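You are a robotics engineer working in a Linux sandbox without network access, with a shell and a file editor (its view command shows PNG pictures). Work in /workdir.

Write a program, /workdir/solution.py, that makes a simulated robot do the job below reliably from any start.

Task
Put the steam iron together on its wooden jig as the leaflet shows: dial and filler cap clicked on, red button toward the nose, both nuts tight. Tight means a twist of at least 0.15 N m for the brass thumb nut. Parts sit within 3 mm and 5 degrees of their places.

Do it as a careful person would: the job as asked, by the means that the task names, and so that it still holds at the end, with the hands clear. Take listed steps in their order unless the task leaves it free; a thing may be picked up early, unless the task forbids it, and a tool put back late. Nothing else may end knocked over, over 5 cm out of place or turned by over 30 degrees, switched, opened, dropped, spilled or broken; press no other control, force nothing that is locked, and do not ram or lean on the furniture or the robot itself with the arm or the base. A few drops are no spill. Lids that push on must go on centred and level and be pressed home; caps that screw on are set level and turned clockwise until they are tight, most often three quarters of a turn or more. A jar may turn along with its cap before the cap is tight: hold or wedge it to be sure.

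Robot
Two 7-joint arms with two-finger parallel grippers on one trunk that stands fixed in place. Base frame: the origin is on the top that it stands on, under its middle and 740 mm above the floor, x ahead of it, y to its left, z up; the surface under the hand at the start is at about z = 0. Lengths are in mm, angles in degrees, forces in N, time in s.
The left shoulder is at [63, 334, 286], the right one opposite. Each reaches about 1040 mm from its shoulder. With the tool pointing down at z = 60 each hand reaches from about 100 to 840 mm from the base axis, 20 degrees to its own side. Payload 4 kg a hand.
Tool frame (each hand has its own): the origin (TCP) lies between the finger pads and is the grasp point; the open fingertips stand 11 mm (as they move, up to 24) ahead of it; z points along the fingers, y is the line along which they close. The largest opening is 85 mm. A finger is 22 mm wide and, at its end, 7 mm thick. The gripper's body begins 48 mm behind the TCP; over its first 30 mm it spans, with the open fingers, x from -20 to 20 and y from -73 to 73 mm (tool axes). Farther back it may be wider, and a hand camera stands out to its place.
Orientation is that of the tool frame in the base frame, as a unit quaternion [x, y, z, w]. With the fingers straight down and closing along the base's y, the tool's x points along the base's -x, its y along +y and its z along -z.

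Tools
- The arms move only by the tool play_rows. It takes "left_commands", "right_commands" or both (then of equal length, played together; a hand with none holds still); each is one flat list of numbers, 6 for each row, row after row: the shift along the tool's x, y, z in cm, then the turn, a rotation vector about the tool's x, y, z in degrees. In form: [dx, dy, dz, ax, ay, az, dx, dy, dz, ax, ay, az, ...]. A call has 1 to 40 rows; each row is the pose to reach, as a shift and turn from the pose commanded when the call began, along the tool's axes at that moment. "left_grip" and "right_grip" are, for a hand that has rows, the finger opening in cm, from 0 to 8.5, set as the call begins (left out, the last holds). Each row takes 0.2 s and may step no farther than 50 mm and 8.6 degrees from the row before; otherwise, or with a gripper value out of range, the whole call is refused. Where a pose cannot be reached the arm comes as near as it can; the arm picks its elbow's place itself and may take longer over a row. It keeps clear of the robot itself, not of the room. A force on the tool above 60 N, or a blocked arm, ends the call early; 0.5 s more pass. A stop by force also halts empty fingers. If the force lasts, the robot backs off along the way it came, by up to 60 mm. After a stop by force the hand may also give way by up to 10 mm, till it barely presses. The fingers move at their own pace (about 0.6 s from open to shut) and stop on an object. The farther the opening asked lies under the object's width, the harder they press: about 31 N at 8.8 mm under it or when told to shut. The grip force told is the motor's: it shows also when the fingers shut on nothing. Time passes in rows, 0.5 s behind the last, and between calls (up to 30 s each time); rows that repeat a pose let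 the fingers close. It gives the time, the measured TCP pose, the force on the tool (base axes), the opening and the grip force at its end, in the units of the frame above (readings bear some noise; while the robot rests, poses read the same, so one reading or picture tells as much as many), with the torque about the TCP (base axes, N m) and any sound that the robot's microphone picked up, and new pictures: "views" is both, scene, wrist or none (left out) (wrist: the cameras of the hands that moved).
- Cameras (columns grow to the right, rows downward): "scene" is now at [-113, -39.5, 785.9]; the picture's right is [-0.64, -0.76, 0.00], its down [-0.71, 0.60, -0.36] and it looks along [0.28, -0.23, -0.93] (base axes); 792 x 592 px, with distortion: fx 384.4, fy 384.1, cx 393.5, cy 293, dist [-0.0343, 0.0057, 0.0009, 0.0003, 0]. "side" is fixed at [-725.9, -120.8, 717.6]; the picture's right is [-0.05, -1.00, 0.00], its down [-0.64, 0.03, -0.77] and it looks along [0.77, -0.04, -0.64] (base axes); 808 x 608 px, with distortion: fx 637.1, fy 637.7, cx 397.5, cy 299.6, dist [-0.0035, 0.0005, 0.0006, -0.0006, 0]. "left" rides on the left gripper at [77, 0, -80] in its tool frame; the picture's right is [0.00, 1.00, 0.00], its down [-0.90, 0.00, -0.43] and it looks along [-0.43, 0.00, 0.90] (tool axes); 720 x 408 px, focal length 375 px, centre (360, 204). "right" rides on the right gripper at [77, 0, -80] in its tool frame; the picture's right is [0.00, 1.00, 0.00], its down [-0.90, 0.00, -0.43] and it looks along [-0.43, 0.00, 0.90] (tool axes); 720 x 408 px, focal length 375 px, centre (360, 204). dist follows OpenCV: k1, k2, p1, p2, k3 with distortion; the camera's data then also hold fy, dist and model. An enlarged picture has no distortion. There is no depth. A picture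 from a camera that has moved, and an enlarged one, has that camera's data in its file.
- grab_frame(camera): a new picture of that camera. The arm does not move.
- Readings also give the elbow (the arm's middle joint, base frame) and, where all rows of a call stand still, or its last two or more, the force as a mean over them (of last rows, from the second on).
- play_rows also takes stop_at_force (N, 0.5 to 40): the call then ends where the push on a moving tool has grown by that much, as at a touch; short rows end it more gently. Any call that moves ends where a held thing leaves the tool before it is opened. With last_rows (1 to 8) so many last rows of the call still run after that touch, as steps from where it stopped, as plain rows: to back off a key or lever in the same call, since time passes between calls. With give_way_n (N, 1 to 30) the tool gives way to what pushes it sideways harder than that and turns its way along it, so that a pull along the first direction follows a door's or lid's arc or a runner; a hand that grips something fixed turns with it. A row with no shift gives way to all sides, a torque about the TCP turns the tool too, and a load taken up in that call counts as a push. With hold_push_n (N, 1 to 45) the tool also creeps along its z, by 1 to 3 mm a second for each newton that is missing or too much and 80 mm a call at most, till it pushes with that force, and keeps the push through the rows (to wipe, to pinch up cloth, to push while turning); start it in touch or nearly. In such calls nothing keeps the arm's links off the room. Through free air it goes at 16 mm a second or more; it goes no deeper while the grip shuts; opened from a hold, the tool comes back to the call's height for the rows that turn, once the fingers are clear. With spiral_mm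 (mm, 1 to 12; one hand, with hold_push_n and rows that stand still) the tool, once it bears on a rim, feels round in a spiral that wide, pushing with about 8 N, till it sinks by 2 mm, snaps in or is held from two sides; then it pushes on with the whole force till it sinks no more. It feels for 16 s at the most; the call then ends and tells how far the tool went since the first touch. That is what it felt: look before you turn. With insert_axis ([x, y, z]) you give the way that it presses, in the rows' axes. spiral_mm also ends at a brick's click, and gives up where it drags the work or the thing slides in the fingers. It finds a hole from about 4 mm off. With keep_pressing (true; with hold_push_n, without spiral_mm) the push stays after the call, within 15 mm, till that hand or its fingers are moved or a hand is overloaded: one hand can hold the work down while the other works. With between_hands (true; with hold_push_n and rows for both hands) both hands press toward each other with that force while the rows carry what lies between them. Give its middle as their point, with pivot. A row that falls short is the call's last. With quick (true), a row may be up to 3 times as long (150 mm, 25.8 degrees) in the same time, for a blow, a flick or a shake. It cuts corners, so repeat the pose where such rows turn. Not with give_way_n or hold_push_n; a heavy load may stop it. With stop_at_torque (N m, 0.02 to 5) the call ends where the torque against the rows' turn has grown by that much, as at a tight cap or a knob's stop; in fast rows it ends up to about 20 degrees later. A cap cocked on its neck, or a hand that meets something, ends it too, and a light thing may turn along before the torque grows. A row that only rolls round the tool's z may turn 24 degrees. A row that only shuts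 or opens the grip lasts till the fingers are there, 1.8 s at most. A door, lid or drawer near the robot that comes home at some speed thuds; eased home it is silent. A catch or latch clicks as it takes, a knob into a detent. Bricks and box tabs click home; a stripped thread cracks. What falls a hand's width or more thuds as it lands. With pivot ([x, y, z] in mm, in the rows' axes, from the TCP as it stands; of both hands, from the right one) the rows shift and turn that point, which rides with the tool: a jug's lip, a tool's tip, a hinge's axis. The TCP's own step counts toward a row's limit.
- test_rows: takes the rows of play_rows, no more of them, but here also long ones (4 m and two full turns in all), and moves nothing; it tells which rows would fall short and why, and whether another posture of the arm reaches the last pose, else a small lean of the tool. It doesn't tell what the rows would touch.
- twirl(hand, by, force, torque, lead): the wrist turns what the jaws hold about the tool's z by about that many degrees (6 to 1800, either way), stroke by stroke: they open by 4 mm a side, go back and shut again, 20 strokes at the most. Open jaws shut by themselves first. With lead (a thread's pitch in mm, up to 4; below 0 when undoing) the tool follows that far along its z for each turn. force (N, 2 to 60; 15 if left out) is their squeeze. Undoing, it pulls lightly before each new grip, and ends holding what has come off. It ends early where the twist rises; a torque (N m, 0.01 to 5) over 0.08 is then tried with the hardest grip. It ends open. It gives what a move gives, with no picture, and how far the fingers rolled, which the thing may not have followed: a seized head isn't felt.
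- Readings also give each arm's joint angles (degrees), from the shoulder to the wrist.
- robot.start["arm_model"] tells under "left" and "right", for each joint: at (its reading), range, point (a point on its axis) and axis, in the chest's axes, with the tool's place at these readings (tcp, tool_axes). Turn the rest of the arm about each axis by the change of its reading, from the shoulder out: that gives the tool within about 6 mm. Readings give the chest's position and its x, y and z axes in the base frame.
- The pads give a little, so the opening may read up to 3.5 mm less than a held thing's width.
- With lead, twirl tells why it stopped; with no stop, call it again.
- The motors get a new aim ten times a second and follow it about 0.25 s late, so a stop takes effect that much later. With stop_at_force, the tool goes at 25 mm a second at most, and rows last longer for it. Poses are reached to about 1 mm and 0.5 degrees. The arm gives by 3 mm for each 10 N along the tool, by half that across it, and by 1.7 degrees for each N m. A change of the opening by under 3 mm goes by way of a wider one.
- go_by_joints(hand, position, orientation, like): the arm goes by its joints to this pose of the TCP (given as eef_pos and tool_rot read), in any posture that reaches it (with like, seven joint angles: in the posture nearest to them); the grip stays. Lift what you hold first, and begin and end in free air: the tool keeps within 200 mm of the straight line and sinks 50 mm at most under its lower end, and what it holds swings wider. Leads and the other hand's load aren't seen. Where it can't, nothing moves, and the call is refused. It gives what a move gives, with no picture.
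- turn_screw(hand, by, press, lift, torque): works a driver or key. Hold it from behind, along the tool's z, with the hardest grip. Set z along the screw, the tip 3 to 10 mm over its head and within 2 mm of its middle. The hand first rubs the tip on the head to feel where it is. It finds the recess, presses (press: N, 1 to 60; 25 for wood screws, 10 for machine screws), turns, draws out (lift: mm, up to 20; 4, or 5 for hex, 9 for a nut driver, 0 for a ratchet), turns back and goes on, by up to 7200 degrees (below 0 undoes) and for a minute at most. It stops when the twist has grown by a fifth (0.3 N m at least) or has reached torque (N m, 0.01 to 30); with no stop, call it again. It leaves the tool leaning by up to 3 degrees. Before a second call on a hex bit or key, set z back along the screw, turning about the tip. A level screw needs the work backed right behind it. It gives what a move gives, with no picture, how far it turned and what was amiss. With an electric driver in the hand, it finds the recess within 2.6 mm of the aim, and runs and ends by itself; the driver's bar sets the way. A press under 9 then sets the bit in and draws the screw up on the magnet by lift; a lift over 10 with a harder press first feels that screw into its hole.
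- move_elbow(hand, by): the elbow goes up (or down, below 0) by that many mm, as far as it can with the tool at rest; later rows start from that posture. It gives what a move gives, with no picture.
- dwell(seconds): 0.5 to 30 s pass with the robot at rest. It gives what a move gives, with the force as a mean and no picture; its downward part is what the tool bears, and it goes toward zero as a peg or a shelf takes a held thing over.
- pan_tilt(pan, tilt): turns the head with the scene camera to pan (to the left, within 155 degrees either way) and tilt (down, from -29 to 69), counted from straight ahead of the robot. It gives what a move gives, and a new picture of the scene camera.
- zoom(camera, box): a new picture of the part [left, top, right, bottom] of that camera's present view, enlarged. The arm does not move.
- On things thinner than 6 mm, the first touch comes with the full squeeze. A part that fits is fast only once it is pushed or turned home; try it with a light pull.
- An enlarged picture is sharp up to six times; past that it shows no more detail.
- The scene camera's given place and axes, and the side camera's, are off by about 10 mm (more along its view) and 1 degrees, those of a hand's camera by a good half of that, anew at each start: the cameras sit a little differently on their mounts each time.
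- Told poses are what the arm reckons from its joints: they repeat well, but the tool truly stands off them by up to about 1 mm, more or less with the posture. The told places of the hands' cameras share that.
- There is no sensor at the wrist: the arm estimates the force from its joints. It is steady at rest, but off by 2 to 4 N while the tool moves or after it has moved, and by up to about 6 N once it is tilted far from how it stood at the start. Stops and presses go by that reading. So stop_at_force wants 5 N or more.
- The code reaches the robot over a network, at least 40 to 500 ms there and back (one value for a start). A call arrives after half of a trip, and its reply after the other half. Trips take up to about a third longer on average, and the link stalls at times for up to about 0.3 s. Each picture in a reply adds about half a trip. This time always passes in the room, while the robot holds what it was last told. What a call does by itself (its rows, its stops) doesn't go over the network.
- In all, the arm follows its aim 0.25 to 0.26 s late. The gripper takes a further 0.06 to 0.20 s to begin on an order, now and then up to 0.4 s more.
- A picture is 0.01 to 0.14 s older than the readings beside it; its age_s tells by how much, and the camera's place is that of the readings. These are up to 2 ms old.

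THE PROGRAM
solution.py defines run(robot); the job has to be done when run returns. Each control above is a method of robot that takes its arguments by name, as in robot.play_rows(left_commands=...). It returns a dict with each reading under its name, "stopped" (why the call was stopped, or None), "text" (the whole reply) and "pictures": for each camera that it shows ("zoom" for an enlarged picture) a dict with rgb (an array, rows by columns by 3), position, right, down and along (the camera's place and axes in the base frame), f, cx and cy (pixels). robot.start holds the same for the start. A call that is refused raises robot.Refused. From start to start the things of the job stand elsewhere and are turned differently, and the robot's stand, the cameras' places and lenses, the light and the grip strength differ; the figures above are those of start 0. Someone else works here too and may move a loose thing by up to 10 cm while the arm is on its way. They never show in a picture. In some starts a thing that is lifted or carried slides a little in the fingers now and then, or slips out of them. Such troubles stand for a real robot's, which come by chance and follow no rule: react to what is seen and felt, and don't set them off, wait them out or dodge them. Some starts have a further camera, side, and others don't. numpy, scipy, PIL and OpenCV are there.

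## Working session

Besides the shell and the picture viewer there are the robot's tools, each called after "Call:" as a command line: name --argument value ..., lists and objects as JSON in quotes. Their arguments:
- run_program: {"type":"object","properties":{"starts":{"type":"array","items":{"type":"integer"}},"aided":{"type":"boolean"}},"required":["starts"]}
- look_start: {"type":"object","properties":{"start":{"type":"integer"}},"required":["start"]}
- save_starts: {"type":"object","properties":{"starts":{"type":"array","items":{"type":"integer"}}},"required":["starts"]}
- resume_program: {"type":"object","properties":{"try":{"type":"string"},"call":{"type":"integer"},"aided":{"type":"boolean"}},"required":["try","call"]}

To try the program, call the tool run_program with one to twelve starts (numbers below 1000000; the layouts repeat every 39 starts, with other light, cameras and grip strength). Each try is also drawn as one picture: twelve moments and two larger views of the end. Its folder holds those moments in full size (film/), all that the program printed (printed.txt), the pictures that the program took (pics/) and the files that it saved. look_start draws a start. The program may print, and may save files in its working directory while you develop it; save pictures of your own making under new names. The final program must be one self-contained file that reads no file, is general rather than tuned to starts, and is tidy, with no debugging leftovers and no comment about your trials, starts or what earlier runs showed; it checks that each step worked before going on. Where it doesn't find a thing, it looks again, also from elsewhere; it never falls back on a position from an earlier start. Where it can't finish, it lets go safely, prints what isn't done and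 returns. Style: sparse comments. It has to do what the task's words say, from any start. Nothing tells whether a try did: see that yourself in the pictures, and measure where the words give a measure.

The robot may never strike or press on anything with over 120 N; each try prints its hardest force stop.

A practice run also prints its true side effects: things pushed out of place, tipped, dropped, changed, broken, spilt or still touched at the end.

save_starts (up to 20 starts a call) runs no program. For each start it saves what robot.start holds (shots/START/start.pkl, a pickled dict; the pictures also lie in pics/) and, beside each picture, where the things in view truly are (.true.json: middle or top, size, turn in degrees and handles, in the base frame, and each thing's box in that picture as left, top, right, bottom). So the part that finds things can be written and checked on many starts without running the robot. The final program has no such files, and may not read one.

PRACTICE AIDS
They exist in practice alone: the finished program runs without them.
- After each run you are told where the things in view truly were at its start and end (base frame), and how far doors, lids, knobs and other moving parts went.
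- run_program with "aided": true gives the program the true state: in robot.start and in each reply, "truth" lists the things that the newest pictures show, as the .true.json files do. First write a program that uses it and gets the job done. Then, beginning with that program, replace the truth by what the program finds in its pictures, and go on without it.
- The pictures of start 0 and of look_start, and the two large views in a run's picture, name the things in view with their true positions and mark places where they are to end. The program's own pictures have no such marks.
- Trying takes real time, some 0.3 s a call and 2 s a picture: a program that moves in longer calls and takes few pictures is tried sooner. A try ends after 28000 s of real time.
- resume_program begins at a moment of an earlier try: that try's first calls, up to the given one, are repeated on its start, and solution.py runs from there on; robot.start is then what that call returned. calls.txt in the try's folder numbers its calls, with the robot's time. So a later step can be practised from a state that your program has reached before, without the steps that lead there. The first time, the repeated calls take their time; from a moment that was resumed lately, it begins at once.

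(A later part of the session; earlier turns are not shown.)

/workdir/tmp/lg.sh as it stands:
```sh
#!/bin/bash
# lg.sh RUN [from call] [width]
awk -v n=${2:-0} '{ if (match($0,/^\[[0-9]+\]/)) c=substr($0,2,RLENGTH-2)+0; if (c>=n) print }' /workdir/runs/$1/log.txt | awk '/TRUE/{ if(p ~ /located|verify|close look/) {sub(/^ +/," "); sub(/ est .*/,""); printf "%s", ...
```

```bash
cd /workdir && cat > tmp/m.py <<'E'
import sys,cv2,numpy as np
fs=sys.argv[2:]; ims=[cv2.imread(f) for f in fs]
w=int(sys.argv[1]); ims=[cv2.resize(i,(w,int(i.shape[0]*w/i.shape[1])),interpolation=cv2.INTER_AREA) for i in ims]
h=max(i.shape[0] for i in ims); ims=[np.pad(i,((0,h-i.shape[0]),(0,0),(0,0))) for i in ims]
c=2 if len(ims)>1 else 1
while len(ims)%c: ims.append(ims[0]*0)
cv2.imwrite('/workdir/tmp/m.png',np.vstack([np.hstack(ims[i:i+c]) for i in range(0,len(ims),c)]))
E
R=runs/023_start42; python tmp/m.py 900 $R/d128_held.jpg $R/d140_held.jpg $R/d148_held.jpg $R/d303_insp0.jpg; cat src/c_view.py src/b_mesh.py
```

```text
# ---------------------------------------------------------------- fitting shapes to pictures

class View:
    """A picture with its camera's pose; `covers` lists (shape, pose from the camera) that hide what lies behind."""

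    def __init__(self, picture):
        self.f, self.centre = picture["f"], np.array([picture["cx"], picture["cy"]]) - 0.5
        self.T = np.eye(4)
        axes = np.stack([picture[k] for k in ("right", "down", "along")], axis=1)
        self.T[:3, :3] = Rotation.from_matrix(axes).as_matrix()
        self.T[:3, 3] = picture["position"]
        self.rgb = np.ascontiguousarray(picture["rgb"])
        if picture.get("dist") is not None:
            cx, cy = self.centre
            lens = np.array([[self.f, 0, cx], [0, picture.get("fy", self.f), cy], [0, 0, 1]])
            plain = np.array([[self.f, 0, cx], [0, self.f, cy], [0, 0, 1]])
            self.rgb = cv2.undistort(self.rgb, lens, np.array(picture["dist"], float), None, plain)
        self.size = np.array(self.rgb.shape[1::-1])
        self.soft = cv2.GaussianBlur(self.rgb.astype(np.float32), (0, 0), 0.9)
        self.covers = []

    def pixels(self, points):
        return self.f * points[..., :2] / np.maximum(points[..., 2:], 1.0) + self.centre

    def project(self, points):
        return self.pixels(apply(inv(self.T), points))

    def on_plane(self, uv, z):
        uv = np.atleast_2d(uv)
        rays = np.c_[(uv - self.centre) / self.f, np.ones(len(uv))] @ self.T[:3, :3].T
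        return self.T[:3, 3] + rays * (z - self.T[2, 3]) / np.minimum(rays[:, 2:], -1e-3)

    def colours(self, uv):
        uv = uv.astype(np.float32)
        return cv2.remap(self.soft, uv[..., 0], uv[..., 1], cv2.INTER_LINEAR, borderMode=cv2.BORDER_REPLICATE)

    def in_sight(self, points, own=None):
        uv = self.pixels(points)
        ok = (points[:, 2] > 20) & ((uv > 4) & (uv < self.size - 4)).all(axis=1)
        for shape, T in self.covers:
            if shape is not own:
                i, back = np.flatnonzero(ok), inv(T)
                ok[i[shape.hides(apply(back, points[i]), back[:3, 3])]] = False
        return ok

    def edges(self, shape, T, reach):
        """For the shape at T (from the camera): sample numbers, their normals in the picture, edges found, weights."""
        i = shape.seen_from(inv(T)[:3, 3])
        i = i[self.in_sight(apply(T, shape.points[i]), shape)]
        if not len(i):
            return i, np.zeros((0, 2)), np.zeros((0, 2)), np.zeros(0)
        uv = self.pixels(apply(T, shape.points[i]))
        along = unit(self.pixels(apply(T, shape.points[i] + 0.1 * shape.tangents[i])) - uv)
        normal = np.c_[-along[:, 1], along[:, 0]]
        s = np.arange(-int(reach) - 2, int(reach) + 3)
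        line = uv[:, None] + s[:, None] * normal[:, None]
        profile = sum(self.colours(line + k * along[:, None]) for k in (-1.5, 0, 1.5)) / 3
        slope = (profile[:, 2:] - profile[:, :-2]) / 2
        g = norm(slope, axis=2) * (slope.sum(axis=2) * shape.polarity[i, None] >= 0)
        before, peak, after = g[:, :-2], g[:, 1:-1], g[:, 2:]
        strength = np.where((peak >= before) & (peak > after) & (peak > 2), peak / (peak + 12), 0)
        j = (strength * np.exp(-0.7 * (s[2:-2] / reach) ** 2)).argmax(axis=1)
        a, b, c, weight = (m[np.arange(len(j)), j] for m in (before, peak, after, strength))
        shift = s[2:-2][j] + np.clip(0.5 * (a - c) / np.minimum(a - 2 * b + c, -1e-6), -0.5, 0.5)
        return i, normal, uv + shift[:, None] * normal, weight


def fit(terms, x, spread, reaches):
    """Moves x so that each (view, shape, x -> pose from the camera) lies on its edges. Reaches are in mm.

    Returns x, the share of samples that met an edge, their number, and the standard errors of x."""
    x, spread = np.array(x, float), np.array(spread, float)
    first, steps = x.copy(), np.eye(len(x)) * 1e-3
    for reach in reaches:
        found = []
        for view, shape, place in terms:
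            T = place(x)
            scale = view.f / max(np.median(apply(T, shape.points[::10])[:, 2]), 50)
            pixels = np.clip(reach * scale, 2, 45)
            found.append((*view.edges(shape, T, pixels), pixels))
        weight = np.concatenate([f[3] for f in found])
        limit = np.concatenate([np.full(len(f[0]), f[4]) for f in found])

        def misses(x):
            return np.concatenate([((view.pixels(apply(place(x), shape.points[i])) - uv) * normal).sum(axis=1)
                                   for (view, shape, place), (i, normal, uv, _, _) in zip(terms, found)])

        r = misses(x)
        J = np.stack([(misses(x + d) - r) / 1e-3 for d in steps], axis=1)
        move = np.zeros(len(x))
        for width in (1.2, 0.9, 0.7, 0.6, 0.6):
            w = weight * np.maximum(0, 1 - ((r + J @ move) / (width * limit)) ** 2) ** 2
            H = J.T @ (J * w[:, None]) + np.diag(spread ** -2)
            move = -np.linalg.solve(H, J.T @ (w * r) + (x - first) / spread ** 2)
        x = x + move
    met = (np.abs(r + J @ move) < np.maximum(1.2, 0.5 * limit)) & (weight > 0.2)
    return x, met.sum() / max(len(met), 1), len(met), np.sqrt(np.diag(inv(H)))


# ---------------------------------------------------------------- shapes

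def ring(xy, z):
    return np.c_[xy, np.full(len(xy), float(z))]


def circle(x, y, r, z, n=20):
    a = np.arange(n) * 2 * np.pi / n
    return ring(np.c_[x + r * np.cos(a), y + r * np.sin(a)], z)


def rect(x0, x1, half, z, r=0.0):
    if not r:
        return outline([x0, x1], [half, half], z)
    c, s = r * np.cos(np.radians([[0, 30, 60, 90], [90, 60, 30, 0]]))
    return outline(np.r_[x0 + r - c, x1 - r + s], half - r + np.r_[s, c], z)


def outline(xs, halves, z):
    xs, halves = np.array(xs, float), np.array(halves, float)
    return ring(np.c_[np.r_[xs, xs[::-1]], np.r_[-halves, halves[::-1]]], z)


def lathe(x, y, profile, n=20):
    return [circle(x, y, r, z, n) for r, z in profile]


class Shape:
    """Convex solids (stacks of rings) and flat marks (ring, +1 if darker inside), sampled along their edges."""

    def __init__(self, solids, marks=(), spacing=3.0, counts=None):
        self.planes, edges = [], []
        for k, rings in enumerate(solids):
            V = np.array(rings)
            W = np.roll(V, -1, axis=1)
            side = unit(np.cross(W[:-1] - V[1:], W[1:] - V[:-1]))
            lid = np.tile(EZ, (1, V.shape[1], 1))
            face = np.concatenate([-lid, side, lid])
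            for a, b, n1, n2 in ((V, W, face[:-1], face[1:]), (V[:-1], V[1:], side, np.roll(side, 1, axis=1))):
                e = np.concatenate([a, b, n1, n2], axis=2).reshape(-1, 12)
                edges.append(np.c_[e, np.full(len(e), k), np.zeros(len(e))])
            normals = np.r_[side.reshape(-1, 3), [-EZ, EZ]]
            self.planes.append((normals, (normals @ V.reshape(-1, 3).T).max(axis=1)))
        for V, polarity in marks:
            up = np.tile(EZ if V[0, 2] > 0 else -EZ, (len(V), 1))
            edges.append(np.c_[V, np.roll(V, -1, axis=0), up, up, np.full(len(V), -1), np.full(len(V), polarity)])
        e = np.concatenate(edges)
        span = e[:, 3:6] - e[:, :3]
        self.counts = np.maximum(1, np.round(norm(span, axis=1) / spacing)).astype(int) if counts is None else counts
        i = np.repeat(np.arange(len(e)), self.counts)
        along = (np.arange(len(i)) - (np.cumsum(self.counts) - self.counts)[i] + 0.5) / self.counts[i]
        self.points, self.tangents = e[i, :3] + span[i] * along[:, None], unit(span)[i]
        self.n1, self.n2, self.owner, self.polarity = e[i, 6:9], e[i, 9:12], e[i, 12], e[i, 13]
        self.sharp = ((self.n1 * self.n2).sum(axis=1) < 0.62) | (self.owner < 0)

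    def holds(self, points, margin=0.0):
        return np.any([(points @ normals.T < offsets + margin).all(axis=-1) for normals, offsets in self.planes], axis=0)

    def hides(self, points, eye, owner=None):
        hidden = np.zeros(len(points), bool)
        for k, (normals, offsets) in enumerate(self.planes):
            a = points @ normals.T - offsets + 0.3
            b = normals @ eye - offsets + 0.3
            t = a / np.where(np.abs(a - b) < 1e-9, 1e-9, a - b)
            enter = np.where(a > 0, np.where(b < 0, t, 2), 0).max(axis=1)
            leave = np.where((b > 0) & (a <= 0), t, 1).min(axis=1)
            hidden |= (enter < leave) & (True if owner is None else owner != k)
        return hidden

    def seen_from(self, eye):
        ray = unit(eye - self.points)
        a, b = (ray * self.n1).sum(axis=1), (ray * self.n2).sum(axis=1)
        end_on = np.abs((ray * self.tangents).sum(axis=1)) > 0.975
        i = np.flatnonzero(~end_on & ((a * b < 0) | (self.sharp & (a > 0.1) & (b > 0.1))))
        return i[~self.hides(self.points[i], eye, self.owner[i])]
```

View /workdir/tmp/m.png

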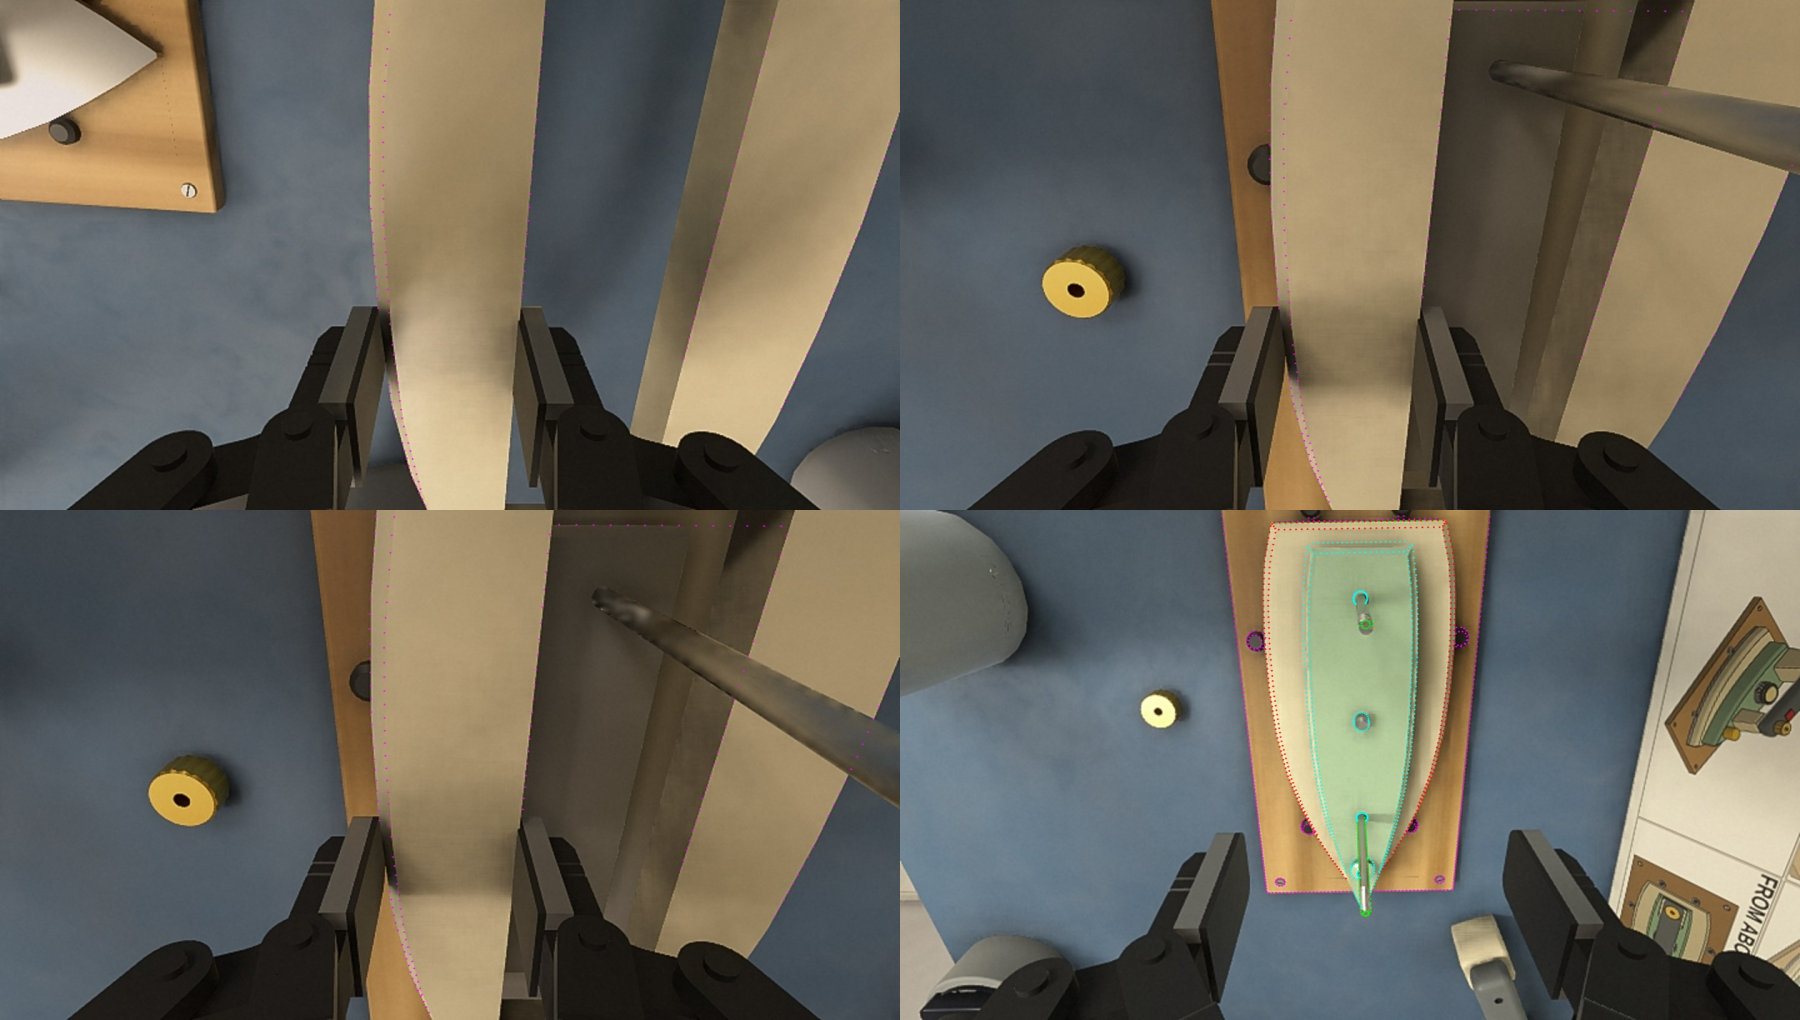

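```bash
cd /workdir && tmp/lg.sh 023_start69 0 200 | head -90
```

```text
[24] calibrated left 5 [-5.94  0.86 -9.85 -0.18  0.58 -0.25] [611.72 -39.31] 0.06 0.91 [0.21 0.24 0.06 0.04 0.03 0.02 0.04 0.03 0.03]
[41] calibrated right 5 [ -1.63   0.26 -11.81   0.     0.23   0.25] [609.26 -38.89] 0.15 0.9 [0.28 0.38 0.09 0.06 0.04 0.02 0.05 0.04 0.03]
[45] head [-2.97 -8.43  3.02] [-0.48  0.61  0.32] 0.93
[52] peer [998.36 166.32   8.  ] 4
[56] peer [-51.64 -33.68   8.  ] 21
[60] peer [ 123.36 -358.68    8.  ] 36
[64] plan plate seat left 1.2 
[69] plan plate seat left 0.6 
[72]   close look [-0.09 -0.  ] 0.97 TRUE [247.0, -211.0] -123.0 0 [0.0, 134.0]
[93] verify plate 0.82 [ 1.2  -0.23  1.1 ] 0.23 0.12 TRUE [611.0, -41.0] 0.0 0 [12.0, 146.0]
[93] plan shield tow right 12.5 [  2.  62.  -1.  47. -21.  33.  33.] [-85.   147.22   0.  ]
[100] plan shield tow right 11.7 [  2.  62.  -1.  47. -21.  33.  33.] [-85.   147.22   0.  ]
[103]   close look [-0.78 -0.18] 0.77 TRUE [933.0, -101.0] 111.0 0 [0.0, 18.0]
[111] plan shield lay left 17.3 
[117] plan shield lay left 16.6 
[120]   close look [-0.5  0. ] 0.98 TRUE [848.0, 46.0] 111.0 0 [0.0, 18.0]
[128] lay down [ 258.36 -138.68] 60
[137] plan shield seat left 0.9 
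[142] plan shield seat left 0.3 
[145]   close look [-0.25 -0.09] 0.95 TRUE [256.0, -140.0] 60.0 0 [0.0, 18.0]
[208] verify shield 0.71 [-5.07 -0.03  9.89] 3.85 -0.69 TRUE [602.0, -41.0] -1.0 5 [18.0, 59.0]
Setback: the shield does not sit right.
[232]   located shield [604.87 -39.71  29.64] -1 5 0.86 1835 TRUE [602.0, -41.0] -1.0 5 [18.0, 59.0]
[232] plan shield rescue left 15.6 
[238] plan shield rescue left 15.1 
[241]   close look [0.17 0.24] 0.96 TRUE [602.0, -41.0] -1.0 5 [18.0, 59.0]
[247] lay down [258.36 -93.68] -30
[256] plan shield seat left 0.4 
[259] plan shield seat left 0.4 
[262]   close look [-0.32  0.11] 0.95 TRUE [257.0, -94.0] -30.0 0 [0.0, 18.0]
[285] verify shield 0.84 [-0.03  1.19 -0.04] 0.58 -0.4 TRUE [610.0, -39.0] 0.0 0 [18.0, 36.0]
[285] plan tank seat left 1.1 
[290] plan tank seat left 0.5 
[293]   close look [-0.35  0.17] 0.81 TRUE [350.0, 103.0] 2.0 0 [0.0, 37.0]
[332] verify tank 0.74 [ 0.5  -0.25 -0.13] 0.49 -0.23 TRUE [610.0, -40.0] -1.0 0 [36.0, 73.0]
[332] plan dial seat left 0.4 
[337] plan dial seat left 0.3 
[340]   close look [0.22 0.03] 0.97 TRUE [441.0, -193.0] 78.0 0 [0.0, 16.0]
[363] heard: snap / row 15: FORCE; 
[366] verify dial 0.92 [-0.25  0.03  1.46] 1.23 -0.0 TRUE [584.0, -40.0] 72.0 0 [64.0, 80.0]
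[366] plan cap seat right 1.7 
[373] plan cap seat right 1.1 
[376]   close look [-0.46  0.19] 1.0 TRUE [417.0, -62.0] 165.0 0 [0.0, 16.0]
[402] heard: snap
[406] verify cap 0.93 [-0.65 -0.3  -1.22] 0.16 -0.02 TRUE [684.0, -42.0] 164.0 0 [64.0, 80.0]
[406] plan handle seat left 6.2 
[412] plan handle seat left 5.1 
[415]   close look [-0.13 -0.56] 0.99 TRUE [944.0, 141.0] -28.0 0 [0.0, 66.0]
[454] verify handle 0.93 [ 0.29 -0.5  -1.17] 0.55 0.06 TRUE [582.0, -41.0] 0.0 0 [64.0, 130.0]
[454] plan nut seat left 0.8 
[457] plan nut seat left 0.3 
[460]   close look [2.53 2.08] 0.95 TRUE [690.0, 155.0] 143.0 0 [0.0, 13.0]
[493] verify nut 1 0.94 [-0.42  2.74  5.1 ] 1.39 -0.28 TRUE [521.0, -39.0] 117.0 0 [135.0, 148.0]
Setback: the nut 1 does not sit right.
[510]   located nut [480.47 -15.82  47.88] 89 90 0.43 334 TRUE [521.0, -39.0] 117.0 0 [135.0, 148.0]
[510]   located nut [527.21 -73.19  45.35] -49 80 0.3 194 TRUE [521.0, -39.0] 117.0 0 [135.0, 148.0]
[510]   located nut [539.95 -73.66 102.53] -177 93 0.41 224 TRUE [521.0, -39.0] 117.0 0 [135.0, 148.0]
[510]   located nut [506.34 -70.98  42.97] -54 85 0.3 187 TRUE [521.0, -39.0] 117.0 0 [135.0, 148.0]
[523]   located nut [516.19 262.41 115.  ] -168 108 0.2 318 TRUE [746.0, 104.0] -16.0 0 [0.0, 13.0]
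[523]   located nut [513.44 256.1   75.57] 7 85 0.23 345 TRUE [746.0, 104.0] -16.0 0 [0.0, 13.0]
[523]   located nut [540.78 270.95 100.04] -47 66 0.32 416 TRUE [746.0, 104.0] -16.0 0 [0.0, 13.0]
[523]   located nut [479.2  242.93  53.38] 8 65 0.27 318 TRUE [521.0, -39.0] 117.0 0 [135.0, 148.0]
[537]   located nut [ 459.39 -471.36   12.47] -90 91 0.04 348 TRUE [521.0, -39.0] 117.0 0 [135.0, 148.0]
[537]   located nut [ 426.25 -459.78   12.34] 89 92 0.11 358 TRUE [521.0, -39.0] 117.0 0 [135.0, 148.0]
[537]   located nut [ 598.91 -461.83   15.04] 89 89 0.12 414 TRUE [521.0, -39.0] 117.0 0 [135.0, 148.0]
[537]   located nut [ 463.17 -442.57   16.11] -89 89 0.05 404 TRUE [521.0, -39.0] 117.0 0 [135.0, 148.0]
[550]   located nut [663.47 -81.25  40.34] -160 82 0.34 339 TRUE [521.0, -39.0] 117.0 0 [135.0, 148.0]
[550]   located nut [691.23 -69.29  39.95] -145 81 0.4 352 TRUE [521.0, -39.0] 117.0 0 [135.0, 148.0]
[550]   located nut [650.14 -68.79 107.37] -36 45 0.32 309 TRUE [521.0, -39.0] 117.0 0 [135.0, 148.0]
[550]   located nut [668.51 -95.62 130.83] -156 86 0.35 355 TRUE [521.0, -39.0] 117.0 0 [135.0, 148.0]
[566]   located nut [318.89 194.78  49.14] 60 72 0.51 174 TRUE [521.0, -39.0] 117.0 0 [135.0, 148.0]
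[566]   located nut [309.61 186.92  78.46] 44 89 0.14 176 TRUE [521.0, -39.0] 117.0 0 [135.0, 148.0]
[566]   located nut [304.02 166.07 101.39] 178 93 0.31 230 TRUE [521.0, -39.0] 117.0 0 [135.0, 148.0]
[566]   located nut [394.98 192.95  78.83] 2 92 0.43 232 TRUE [521.0, -39.0] 117.0 0 [135.0, 148.0]
[580]   located nut [758.44 285.52   1.01] -1 4 1.0 11 TRUE [746.0, 104.0] -16.0 0 [0.0, 13.0]
[580]   located nut [718.21 243.48  58.49] -102 99 0.28 358 TRUE [746.0, 104.0] -16.0 0 [0.0, 13.0]
[580]   located nut [713.52 461.79   0.05] 0 0 0.0 0 TRUE [746.0, 104.0] -16.0 0 [0.0, 13.0]
[580]   located nut [680.68 447.26   3.07] 2 0 0.0 0 TRUE [746.0, 104.0] -16.0 0 [0.0, 13.0]
[594]   located nut [ 722.45 -452.66   16.22] 1 82 0.18 333 TRUE [521.0, -39.0] 117.0 0 [135.0, 148.0]
[594]   located nut [ 716.56 -441.41   13.1 ] 91 83 0.1 345 TRUE [521.0, -39.0] 117.0 0 [135.0, 148.0]
[594]   located nut [ 745.57 -440.58   18.06] -88 90 0.24 402 TRUE [521.0, -39.0] 117.0 0 [135.0, 148.0]
[594]   located nut [ 716.51 -436.69   43.04] 1 84 0.18 349 TRUE [521.0, -39.0] 117.0 0 [135.0, 148.0]
[610]   located nut [345.16 194.51  19.  ] -170 86 0.45 289 TRUE [521.0, -39.0] 117.0 0 [135.0, 148.0]
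[610]   located nut [316.59 260.46  82.98] 89 86 0.42 194 TRUE [521.0, -39.0] 117.0 0 [135.0, 148.0]
[610]   located nut [330.   274.97 112.12] -84 94 0.23 193 TRUE [521.0, -39.0] 117.0 0 [135.0, 148.0]
[610]   located nut [385.33 408.71   1.7 ] -90 0 0.0 0 TRUE [521.0, -39.0] 117.0 0 [135.0, 148.0]
[623]   located nut [ 216.06 -485.93   16.36] 43 93 0.04 319 TRUE [521.0, -39.0] 117.0 0 [135.0, 148.0]
[623]   located nut [ 253.27 -480.93   16.55] 46 93 0.01 291 TRUE [521.0, -39.0] 117.0 0 [135.0, 148.0]
[623]   located nut [ 274.27 -491.41   10.45] 91 103 0.06 379 TRUE [521.0, -39.0] 117.0 0 [135.0, 148.0]
```

```bash
cd /workdir && grep -h "verify" -A1 runs/023_*/log.txt | grep -v '^--' | paste - - | awk '{$1="";print}' | sed 's/ est .*//; s/TRUE.*\] \(-\?[0-9.]* [0-9]* \[.*\]\)/\1/' | sort -k2,2 -s | cut -c1-110
```

```text
 verify cap 0.98 [ 0.91 -0.89 -2.78] 0.08 -0.31 -25.0 0 [64.0, 80.0]
 verify cap 1.0 [-0.91 0.18 -1.99] 0.16 -0.15 55.0 0 [66.0, 82.0]
 verify cap 0.88 [-0.7 -0.3 -1.94] 0.09 -0.08 -17.0 0 [64.0, 80.0]
 verify cap 0.98 [-0.62 -0.4 -2.04] 0.27 0.08 137.0 0 [64.0, 80.0]
 verify cap 0.92 [ 0.02 -0.29 -0.48] 0.67 -0.11 -145.0 0 [64.0, 80.0]
 verify cap 1.0 [-0.41 -0.45 -0.26] 0.17 0.02 -137.0 0 [64.0, 80.0]
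 verify cap 0.93 [-0.65 -0.3 -1.22] 0.16 -0.02 164.0 0 [64.0, 80.0]
 verify cap 0.91 [-0.27 0.49 -1.22] 0.48 0.07 -113.0 0 [66.0, 82.0]
 verify cap 0.93 [-0.97 0.12 -2. ] 0.15 0.32 121.0 0 [64.0, 80.0]
 verify dial 0.93 [0.2 0.25 1.57] 1.35 -0.23 15.0 0 [64.0, 80.0]
 verify dial 0.93 [0.33 0.09 1.58] 1.11 -0.06 -136.0 0 [64.0, 80.0]
 verify dial 0.93 [-0.53 0.03 1.11] 1.2 -0.41 -111.0 0 [64.0, 80.0]
 verify dial 0.93 [-0.44 0.25 2.56] 1.12 0.17 -23.0 0 [66.0, 82.0]
 verify dial 0.9 [0.08 0.05 1.86] 1.19 0.12 -17.0 0 [64.0, 80.0]
 verify dial 1.0 [-0.11 -0.09 1.81] 0.31 -0.14 -30.0 0 [64.0, 80.0]
 verify dial 0.92 [-0.25 0.03 1.46] 1.23 -0.0 72.0 0 [64.0, 80.0]
 verify dial 0.93 [0.45 0.23 1.89] 1.2 0.24 133.0 0 [64.0, 80.0]
 verify dial 0.99 [-0.09 -0.19 1.1 ] 0.53 -0.2 -40.0 0 [64.0, 80.0]
 verify handle 0.86 [-0.68 -0.5 -1.1 ] 1.38 -0.16 -90.0 0 [64.0, 130.0]
 verify handle 0.88 [-0.72 0.09 -1.77] 0.74 -0.2 0.0 0 [64.0, 130.0]
 verify handle 0.92 [ 1.17 0.32 -1.58] 0.5 0.04 -90.0 0 [64.0, 130.0]
 verify handle 0.96 [-0.92 0.74 -1.39] 0.47 0.01 0.0 0 [64.0, 130.0]
 verify handle 0.91 [-1.01 -0.06 -1.9 ] 0.29 0.25 -89.0 0 [64.0, 130.0]
 verify handle 0.93 [ 0.29 -0.5 -1.17] 0.55 0.06 0.0 0 [64.0, 130.0]
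 verify handle 0.92 [-0.73 0.44 -1.74] 0.4 0.13 -1.0 0 [64.0, 130.0]
 verify nut 1 0.94 [-0.35 1.37 4.12] 0.6 -0.49 7.0 0 [135.0, 148.0]
 verify nut 1 0.98 [-0.37 0.27 -0.19] 0.77 0.02 -66.0 0 [130.0, 143.0]
 verify nut 2 0.93 [-0.61 1.36 4.7 ] 1.11 0.62 179.0 0 [135.0, 148.0]
 verify nut 2 0.91 [0.03 0.26 0.02] 1.32 0.22 87.0 0 [130.0, 143.0]
 verify nut 1 0.92 [0.64 0.32 5.22] 0.61 -0.1 -46.0 0 [135.0, 148.0]
 verify nut 1 0.97 [-1.11 0.61 -0.68] 2.26 0.41 -92.0 0 [130.0, 143.0]
 verify nut 2 0.96 [-0.08 0.12 4.83] 0.45 -0.05 -50.0 0 [135.0, 148.0]
 verify nut 2 0.79 [-0.66 0.16 0.72] 0.3 0.21 -116.0 0 [130.0, 143.0]
 verify nut 1 0.93 [-0.72 0.18 4.23] 0.54 -0.18 -66.0 0 [135.0, 148.0]
 verify nut 1 0.9 [-0.18 -0.54 0.09] 1.1 -0.11 -130.0 0 [130.0, 143.0]
 verify nut 2 0.92 [-1.06 -0.11 4.02] 1.39 -0.1 -173.0 0 [135.0, 148.0]
 verify nut 2 0.9 [-0.32 -0.52 0.43] 1.48 0.29 100.0 0 [130.0, 143.0]
 verify nut 1 0.96 [-0.34 -1.05 5.12] 1.09 0.44 49.0 0 [135.0, 148.0]
 verify nut 1 0.85 [-0.43 -0.12 0.5 ] 0.97 0.52 -5.0 0 [130.0, 143.0]
 verify nut 2 0.93 [ 0.58 -0.79 6.99] 1.23 -0.25 153.0 0 [135.0, 148.0]
 verify nut 2 0.92 [-0.04 -0.72 1.08] 0.66 0.09 57.0 0 [130.0, 143.0]
 verify nut 1 0.85 [ 0.24 -0.1 4.6 ] 0.55 0.46 -130.0 0 [135.0, 148.0]
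 verify nut 1 0.84 [0.28 0.2 0.81] 0.84 0.62 160.0 0 [130.0, 143.0]
 verify nut 2 0.96 [ 0.59 -0.44 5.59] 1.56 -0.17 94.0 0 [135.0, 148.0]
 verify nut 2 0.95 [-0.52 -0.25 -1.4 ] 1.92 0.01 13.0 0 [130.0, 143.0]
 verify nut 1 0.94 [-0.42 2.74 5.1 ] 1.39 -0.28 117.0 0 [135.0, 148.0]
 verify nut 1 0.96 [-0.14 -0.21 4.03] 0.52 0.14 90.0 0 [135.0, 148.0]
 verify nut 1 0.92 [-0.35 -0.34 0.1 ] 1.09 0.62 35.0 0 [130.0, 143.0]
 verify nut 2 0.92 [-0.01 0.52 5.15] 0.68 0.2 11.0 0 [135.0, 148.0]
 verify nut 2 0.96 [0.47 0.84 0.23] 0.75 -0.31 -76.0 0 [130.0, 143.0]
 verify plate 0.86 [ 0.51 -0.17 1.4 ] 0.1 0.29 -135.0 0 [12.0, 146.0]
 verify plate 0.88 [ 1.86 -0.36 1.41] 0.21 0.29 -90.0 0 [12.0, 146.0]
 verify plate 0.83 [-0.45 -0.08 1.4 ] 0.08 0.02 -90.0 0 [12.0, 146.0]
 verify plate 0.78 [-0.11 -0.46 1.48] 0.19 -0.01 -90.0 0 [12.0, 146.0]
 verify plate 0.8 [ 1.1 -0.23 1.08] 0.11 0.11 0.0 0 [12.0, 146.0]
 verify plate 0.85 [-0.05 0.78 1.18] 0.12 -0.02 -90.0 0 [12.0, 146.0]
 verify plate 0.85 [-0.06 0.47 1.29] 0.17 0.33 0.0 0 [12.0, 146.0]
 verify plate 0.82 [1.4 0.26 1.59] 0.27 -0.04 -90.0 0 [12.0, 146.0]
 verify plate 0.82 [ 1.2 -0.23 1.1 ] 0.23 0.12 0.0 0 [12.0, 146.0]
 verify plate 0.81 [0.25 0.13 1.38] 0.22 0.12 0.0 0 [12.0, 146.0]
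 verify plate 0.83 [-0.2 -0.02 1.21] 0.03 -0.2 0.0 0 [12.0, 146.0]
 verify plate 0.89 [ 1.31 -0.43 1.44] 0.1 -0.17 0.0 0 [12.0, 146.0]
 verify shield 0.77 [0.31 0.06 8.06] 1.2 0.09 -91.0 5 [18.0, 59.0]
 verify shield 0.85 [-0.79 0.16 -0.37] 0.43 0.11 -90.0 0 [18.0, 36.0]
 verify shield 0.85 [ 0.32 0.71 -0.18] 0.81 -0.03 -90.0 0 [18.0, 36.0]
 verify shield 0.83 [-0.27 0.64 0.14] 0.33 0.01 -90.0 0 [18.0, 36.0]
 verify shield 0.85 [-0.09 0.23 0.61] 0.67 0.15 0.0 0 [18.0, 36.0]
 verify shield 0.87 [ 0.39 0.54 -0.07] 0.32 -0.05 -90.0 0 [18.0, 36.0]
 verify shield 0.85 [0.47 0.6 0.83] 0.94 0.18 0.0 0 [18.0, 36.0]
 verify shield 0.84 [-0.04 -0.51 -0.17] 0.31 0.22 -90.0 0 [18.0, 36.0]
 verify shield 0.71 [-5.07 -0.03 9.89] 3.85 -0.69 -1.0 5 [18.0, 59.0]
 verify shield 0.84 [-0.03 1.19 -0.04] 0.58 -0.4 0.0 0 [18.0, 36.0]
 verify shield 0.84 [ 0.41 -0.01 -0.26] 1.0 -0.18 -1.0 0 [18.0, 36.0]
 verify shield 0.8 [ 0.08 -0.9 -0.48] 0.88 -0.09 0.0 0 [18.0, 36.0]
 verify shield 0.86 [ 0.17 -0.02 -0.53] 0.04 0.04 0.0 0 [18.0, 36.0]
 verify tank 0.75 [-1.29 0.8 2.9 ] 1.77 0.22 -90.0 0 [36.0, 73.0]
 verify tank 0.77 [-0.41 -0.06 -0.36] 0.74 -0.41 -90.0 0 [36.0, 73.0]
 verify tank 0.8 [-0.36 0.11 -0.27] 0.61 0.12 -90.0 0 [36.0, 73.0]
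 verify tank 0.8 [ 0.22 0.25 -0.18] 0.46 -0.04 0.0 0 [36.0, 73.0]
 verify tank 0.76 [ 0.76 0.8 -0.33] 0.53 0.0 -90.0 0 [36.0, 73.0]
 verify tank 0.78 [ 0.03 0.98 -0.67] 0.7 0.06 0.0 0 [36.0, 73.0]
 verify tank 0.83 [ 0.22 0.8 -0.6 ] 0.61 -0.18 -90.0 0 [36.0, 73.0]
 verify tank 0.74 [ 0.5 -0.25 -0.13] 0.49 -0.23 -1.0 0 [36.0, 73.0]
 verify tank 0.78 [1.63 1.11 0.22] 0.89 0.32 0.0 0 [36.0, 73.0]
 verify tank 0.76 [ 0.93 0.2 -0.35] 0.69 0.13 0.0 0 [36.0, 73.0]
 verify tank 0.83 [-0.16 -0.14 -0.3 ] 0.34 -0.43 -1.0 0 [36.0, 73.0]
```

```bash
cd /workdir && awk '/^\[137\] plan/,/Setback/' runs/023_start69/log.txt | cut -c1-150 | awk '/TRUE/{printf " %s", $0; next}{printf "\n%s",$0}' | sed 's/  */ /g' | cut -c1-200 | head -40; awk '/^\[460\]/,/Setback/' runs/023_start69/log.txt | cut -c1-250 | sed 's/  */ /g' | tail -22
```

```text
[137] plan shield seat left 0.9 [67. 40. -0. 76. 0. 64. 53.] None
[142] note left ca(418,-62|0.58) di(444,-192|1.00) ha(947,142,-28|0.73) le(537,309,5|0.54) nu(748,105|0.70) nu(690,156|0.61) sh(257,-140,60|0.84) ta(3
[142] plan shield seat left 0.3 [67. 40. -0. 75. 0. 64. 53.] None
[145] close look [-0.25 -0.09] 0.95 TRUE [256.0, -140.0] 60.0 0 [0.0, 18.0] est [ 257.29 -140.53 0. ] 60.1 0.0
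[150] held shield 0.94 172 [0.35 0.24 0.64] [0.03 0.05 0. ] tries 0 TRUE [256.0, -140.0] 60.0 0 [0.0, 18.0] est [ 257.41 -140.51 0.33] 60.1 0.1
[153] held shield 0.94 170 [ 0.04 -0.1 0.45] [-0.03 -0.15 -0.01] tries 0 TRUE [256.0, -140.0] 60.0 0 [129.0, 148.0] est [ 257.04 -140.14 130.55] 60.1 0.3
[158] held shield 0.75 209 [ 4.92 0.1 -5.35] [-0.01 5.17 -0.04] tries 53 TRUE [611.0, 69.0] -1.0 4 [165.0, 202.0] est [617.13 70.62 174.17] 0.2 5.6
[158] inspect 0.87 590 [ 0.24 0.16 0.16 -0.04 -0.24 0.04] pl[-0.06 0.1 -0.04]
[159] KEEP insert
[159] line up 130.44 5.45
[162] held shield 0.75 226 [-1.9 0.02 0.24] [-0.02 -0.29 -0.04] tries 53 TRUE [606.0, -41.0] -1.0 1 [44.0, 67.0] est [611.16 -39.78 46.18] 0.2 0.2
[162] line up 2.11 0.39
[164] held shield 0.74 225 [-1.09 0.01 0.03] [-0.02 -0.09 -0.04] tries 53 TRUE [608.0, -41.0] -1.0 1 [43.0, 65.0] est [611.59 -39.08 44.87] 0.1 0.3
[164] line up 1.55 0.36
[166] held shield 0.73 221 [ 2.24 -0.04 -0.11] [-0.02 0.19 -0. ] tries 53 TRUE [609.0, -41.0] -1.0 1 [43.0, 65.0] est [615.32 -39.93 45.02] 0.1 0.3
[166] line up 2.48 0.16
[168] held shield 0.79 220 [-1.66 -0.03 0.21] [-0.02 -0.24 -0.04] tries 53 TRUE [607.0, -40.0] -1.0 1 [43.0, 65.0] est [611.54 -39.12 45.04] 0.0 0.1
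[170] held shield 0.81 175 [ 1.3 -0. 1.19] [-0.01 -1.82 -0.02] tries 0 TRUE [608.0, -41.0] -1.0 3 [25.0, 56.0] est [614.2 -39.77 31.42] 0.2 1.6
[170] stage 10 0.0 [ 1.28 -0.35 12.32] [-0.02 -1.85 0.03] [ 0. -0.4 2.9]
[172] held shield 0.79 227 [ 0.77 -0.02 -0. ] [-0.02 0. -0.01] tries 53 TRUE [607.0, -41.0] -1.0 1 [33.0, 56.0] est [613.22 -39.65 35.27] 0.2 0.3
[174] held shield 0.78 231 [1.27 0. 1.08] [-0.01 -1.47 0.01] tries 53 TRUE [607.0, -40.0] -1.0 3 [26.0, 55.0] est [613.85 -39.04 31.41] 0.3 1.1
[174] stage 10.32895721757358 1.3 [ 0.92 0.39 12.31] [-0.26 -1.31 0.11] [-1.1 -0.2 0.7]
[176] held shield 0.79 229 [-0.2 0. 0.04] [-0.01 -0.06 0. ] tries 53 TRUE [607.0, -41.0] -1.0 1 [33.0, 57.0] est [613.29 -39.58 35.26] -0.2 0.6
[178] held shield 0.79 229 [1.61 0.02 0.75] [-0. -1.04 0.01] tries 53 TRUE [606.0, -41.0] -1.0 3 [25.0, 56.0] est [614.27 -39.3 30.48] 0.3 1.2
[178] stage 10.32895721757358 1.8 [ 1.35 0.13 11.39] [-0.16 -1.39 0.19] [1.3 1.1 2.5]
[180] held shield 0.78 230 [ 0.53 0.03 -0.13] [-0. 0.09 0.01] tries 53 TRUE [605.0, -41.0] -1.0 1 [32.0, 57.0] est [613.65 -39.22 34.32] 0.4 0.6
[182] held shield 0.75 232 [-2.12 -0.02 1.04] [-0.01 -1.27 -0.03] tries 53 TRUE [604.0, -41.0] -1.0 3 [26.0, 55.0] est [610.26 -39.51 31.23] 0.1 1.2
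[182] stage 10.32895721757358 2.3 [-2.67 -0.07 12.11] [-0.3 -1.33 -0.06] [ 0.1 -0.1 -0.1]
[184] held shield 0.76 224 [ 0.73 -0.02 -0.07] [-0.01 0.06 -0. ] tries 53 TRUE [607.0, -41.0] -1.0 2 [32.0, 57.0] est [614.32 -39.32 34.86] 0.2 0.1
[186] held shield 0.76 228 [ 0.66 0.01 -0.17] [-0.01 0.19 0.01] tries 53 TRUE [605.0, -41.0] -1.0 2 [48.0, 74.0] est [613.21 -39.74 51.32] 0.2 0.3
[189] held shield 0.76 231 [-0.33 0.01 0.03] [-0.01 -0.06 -0.01] tries 53 TRUE [607.0, 67.0] -1.0 1 [175.0, 199.0] est [613.8 68.84 176.78] 0.2 0.6
[189] inspect 0.89 577 [-0.1 0.07 0.1 -0.05 -0.24 -0.01] pl[-0.05 0.13 -0.16]
[190] KEEP insert
[190] line up 132.37 0.41
[193] held shield 0.77 219 [ 0.18 -0. -0.07] [-0.01 0.11 0.01] tries 53 TRUE [606.0, -41.0] -1.0 1 [43.0, 67.0] est [613.34 -39.51 45.44] -0.1 0.5
[193] line up 0.73 0.3
[195] held shield 0.77 226 [1.58 0.02 0.92] [ 0. -1.3 0.01] tries 53 TRUE [605.0, -41.0] -1.0 4 [23.0, 57.0] est [614.54 -39.23 29.83] 0.3 1.5
[195] stage 10 0.0 [ 1.67 0.07 10.74] [ 0.08 -1.67 0.36] [-0.6 0.4 2.4]
[197] held shield 0.72 223 [ 1.16 0.03 -0.21] [-0. 0.22 0.01] tries 53 TRUE [604.0, -41.0] -1.0 2 [31.0, 57.0] est [614.05 -39.06 33.86] -0.0 0.8
[475] line up 2.91 0.38
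[478] held nut 0.98 160 [-0. 0.01 0.01] [ 0.01 0. -0. ] tries 0
 TRUE [521.0, -40.0] 127.0 1 [168.0, 181.0] est [522.8 -39.47 167.71] -14.7 0.1
[478] inspect 0.85 1538 [-0.29 0.34 -0.2 -0.11 -0.05 0.05] sh[-0.07 0.08 -0.02] ta[ 0.02 0.09 -0.05] di[-0.11 0.27 0. ] ca[ 0.03 0.01 -0. ] ha[-0.07 0.1 -0.02]
[478] studs 0.88 138 [-0.41 1.11 1.47] [0.04 0.08 0.13]
[478] line up 1.65 0.67
[484] held nut 0.99 160 [ 0. -0.01 -0.01] [-0.01 -0. -0. ] tries 0
 TRUE [522.0, -39.0] 127.0 1 [168.0, 181.0] est [523.74 -38.06 167.92] -15.1 0.4
[484] inspect 0.85 1539 [ 0.17 -0.04 0.04 -0.08 -0.05 -0.02] sh[-0.04 0.03 0.02] ta[0.01 0.03 0.01] di[-0.01 0.1 -0. ] ca[ 0.04 0.04 -0. ] ha[-0.03 0.14 -0.03]
[484] studs 0.87 119 [-0.42 1.31 1.49] [0.04 0.11 0.13]
[484] line up 0.55 0.53
[487] held nut 0.99 160 [-0.02 0.06 0.06] [ 0.07 0.01 -0. ] tries 0
 TRUE [521.0, -39.0] 126.0 1 [151.0, 165.0] est [522.42 -38.03 151.1 ] -15.6 0.1
[487] stage 21 0.0 [-0.41 -0.19 21.02] [ 0.02 0.12 -15.14] [0.6 0.6 2.1]
[490] held nut 0.99 157 [-0.02 0.12 0.22] [-0.14 -0.02 0. ] tries 0
 TRUE [522.0, -39.0] 126.0 0 [137.0, 151.0] est [523.18 -37.96 137.46] -15.6 0.2
[490] stage 7 0.0 [ 0.34 -0.11 7.38] [ -0.15 0.13 -15.16] [ 0.2 -0.5 1.3]
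[493] inspect 0.85 1595 [-0.2 -0.02 0.16 0.21 0. 0.04] sh[-0.06 0.24 -0.04] ta[-0.02 0.34 -0.05] di[-0.06 0.37 0. ] ca[0.17 0.01 0. ] ha[-0.17 -0.83 0.28] nu[-0.18 0.39 -0.9 -1.31 0.49 0.01]
[493] studs 0.48 48 [0.54 0.6 0.49] [0.3 0.4 0.23]
[493] verify nut 1 0.94 [-0.42 2.74 5.1 ] 1.39 -0.28
 TRUE [521.0, -39.0] 117.0 0 [135.0, 148.0] est [522.66 -37.46 135.18] -0.5 1.4
Setback: the nut 1 does not sit right.
```

```bash
cd /workdir && R=runs/023_start69; python tmp/m.py 900 $R/d153_held.jpg $R/d158_held.jpg $R/d162_held.jpg $R/d493_insp0.jpg
```

```text
(no output)
```

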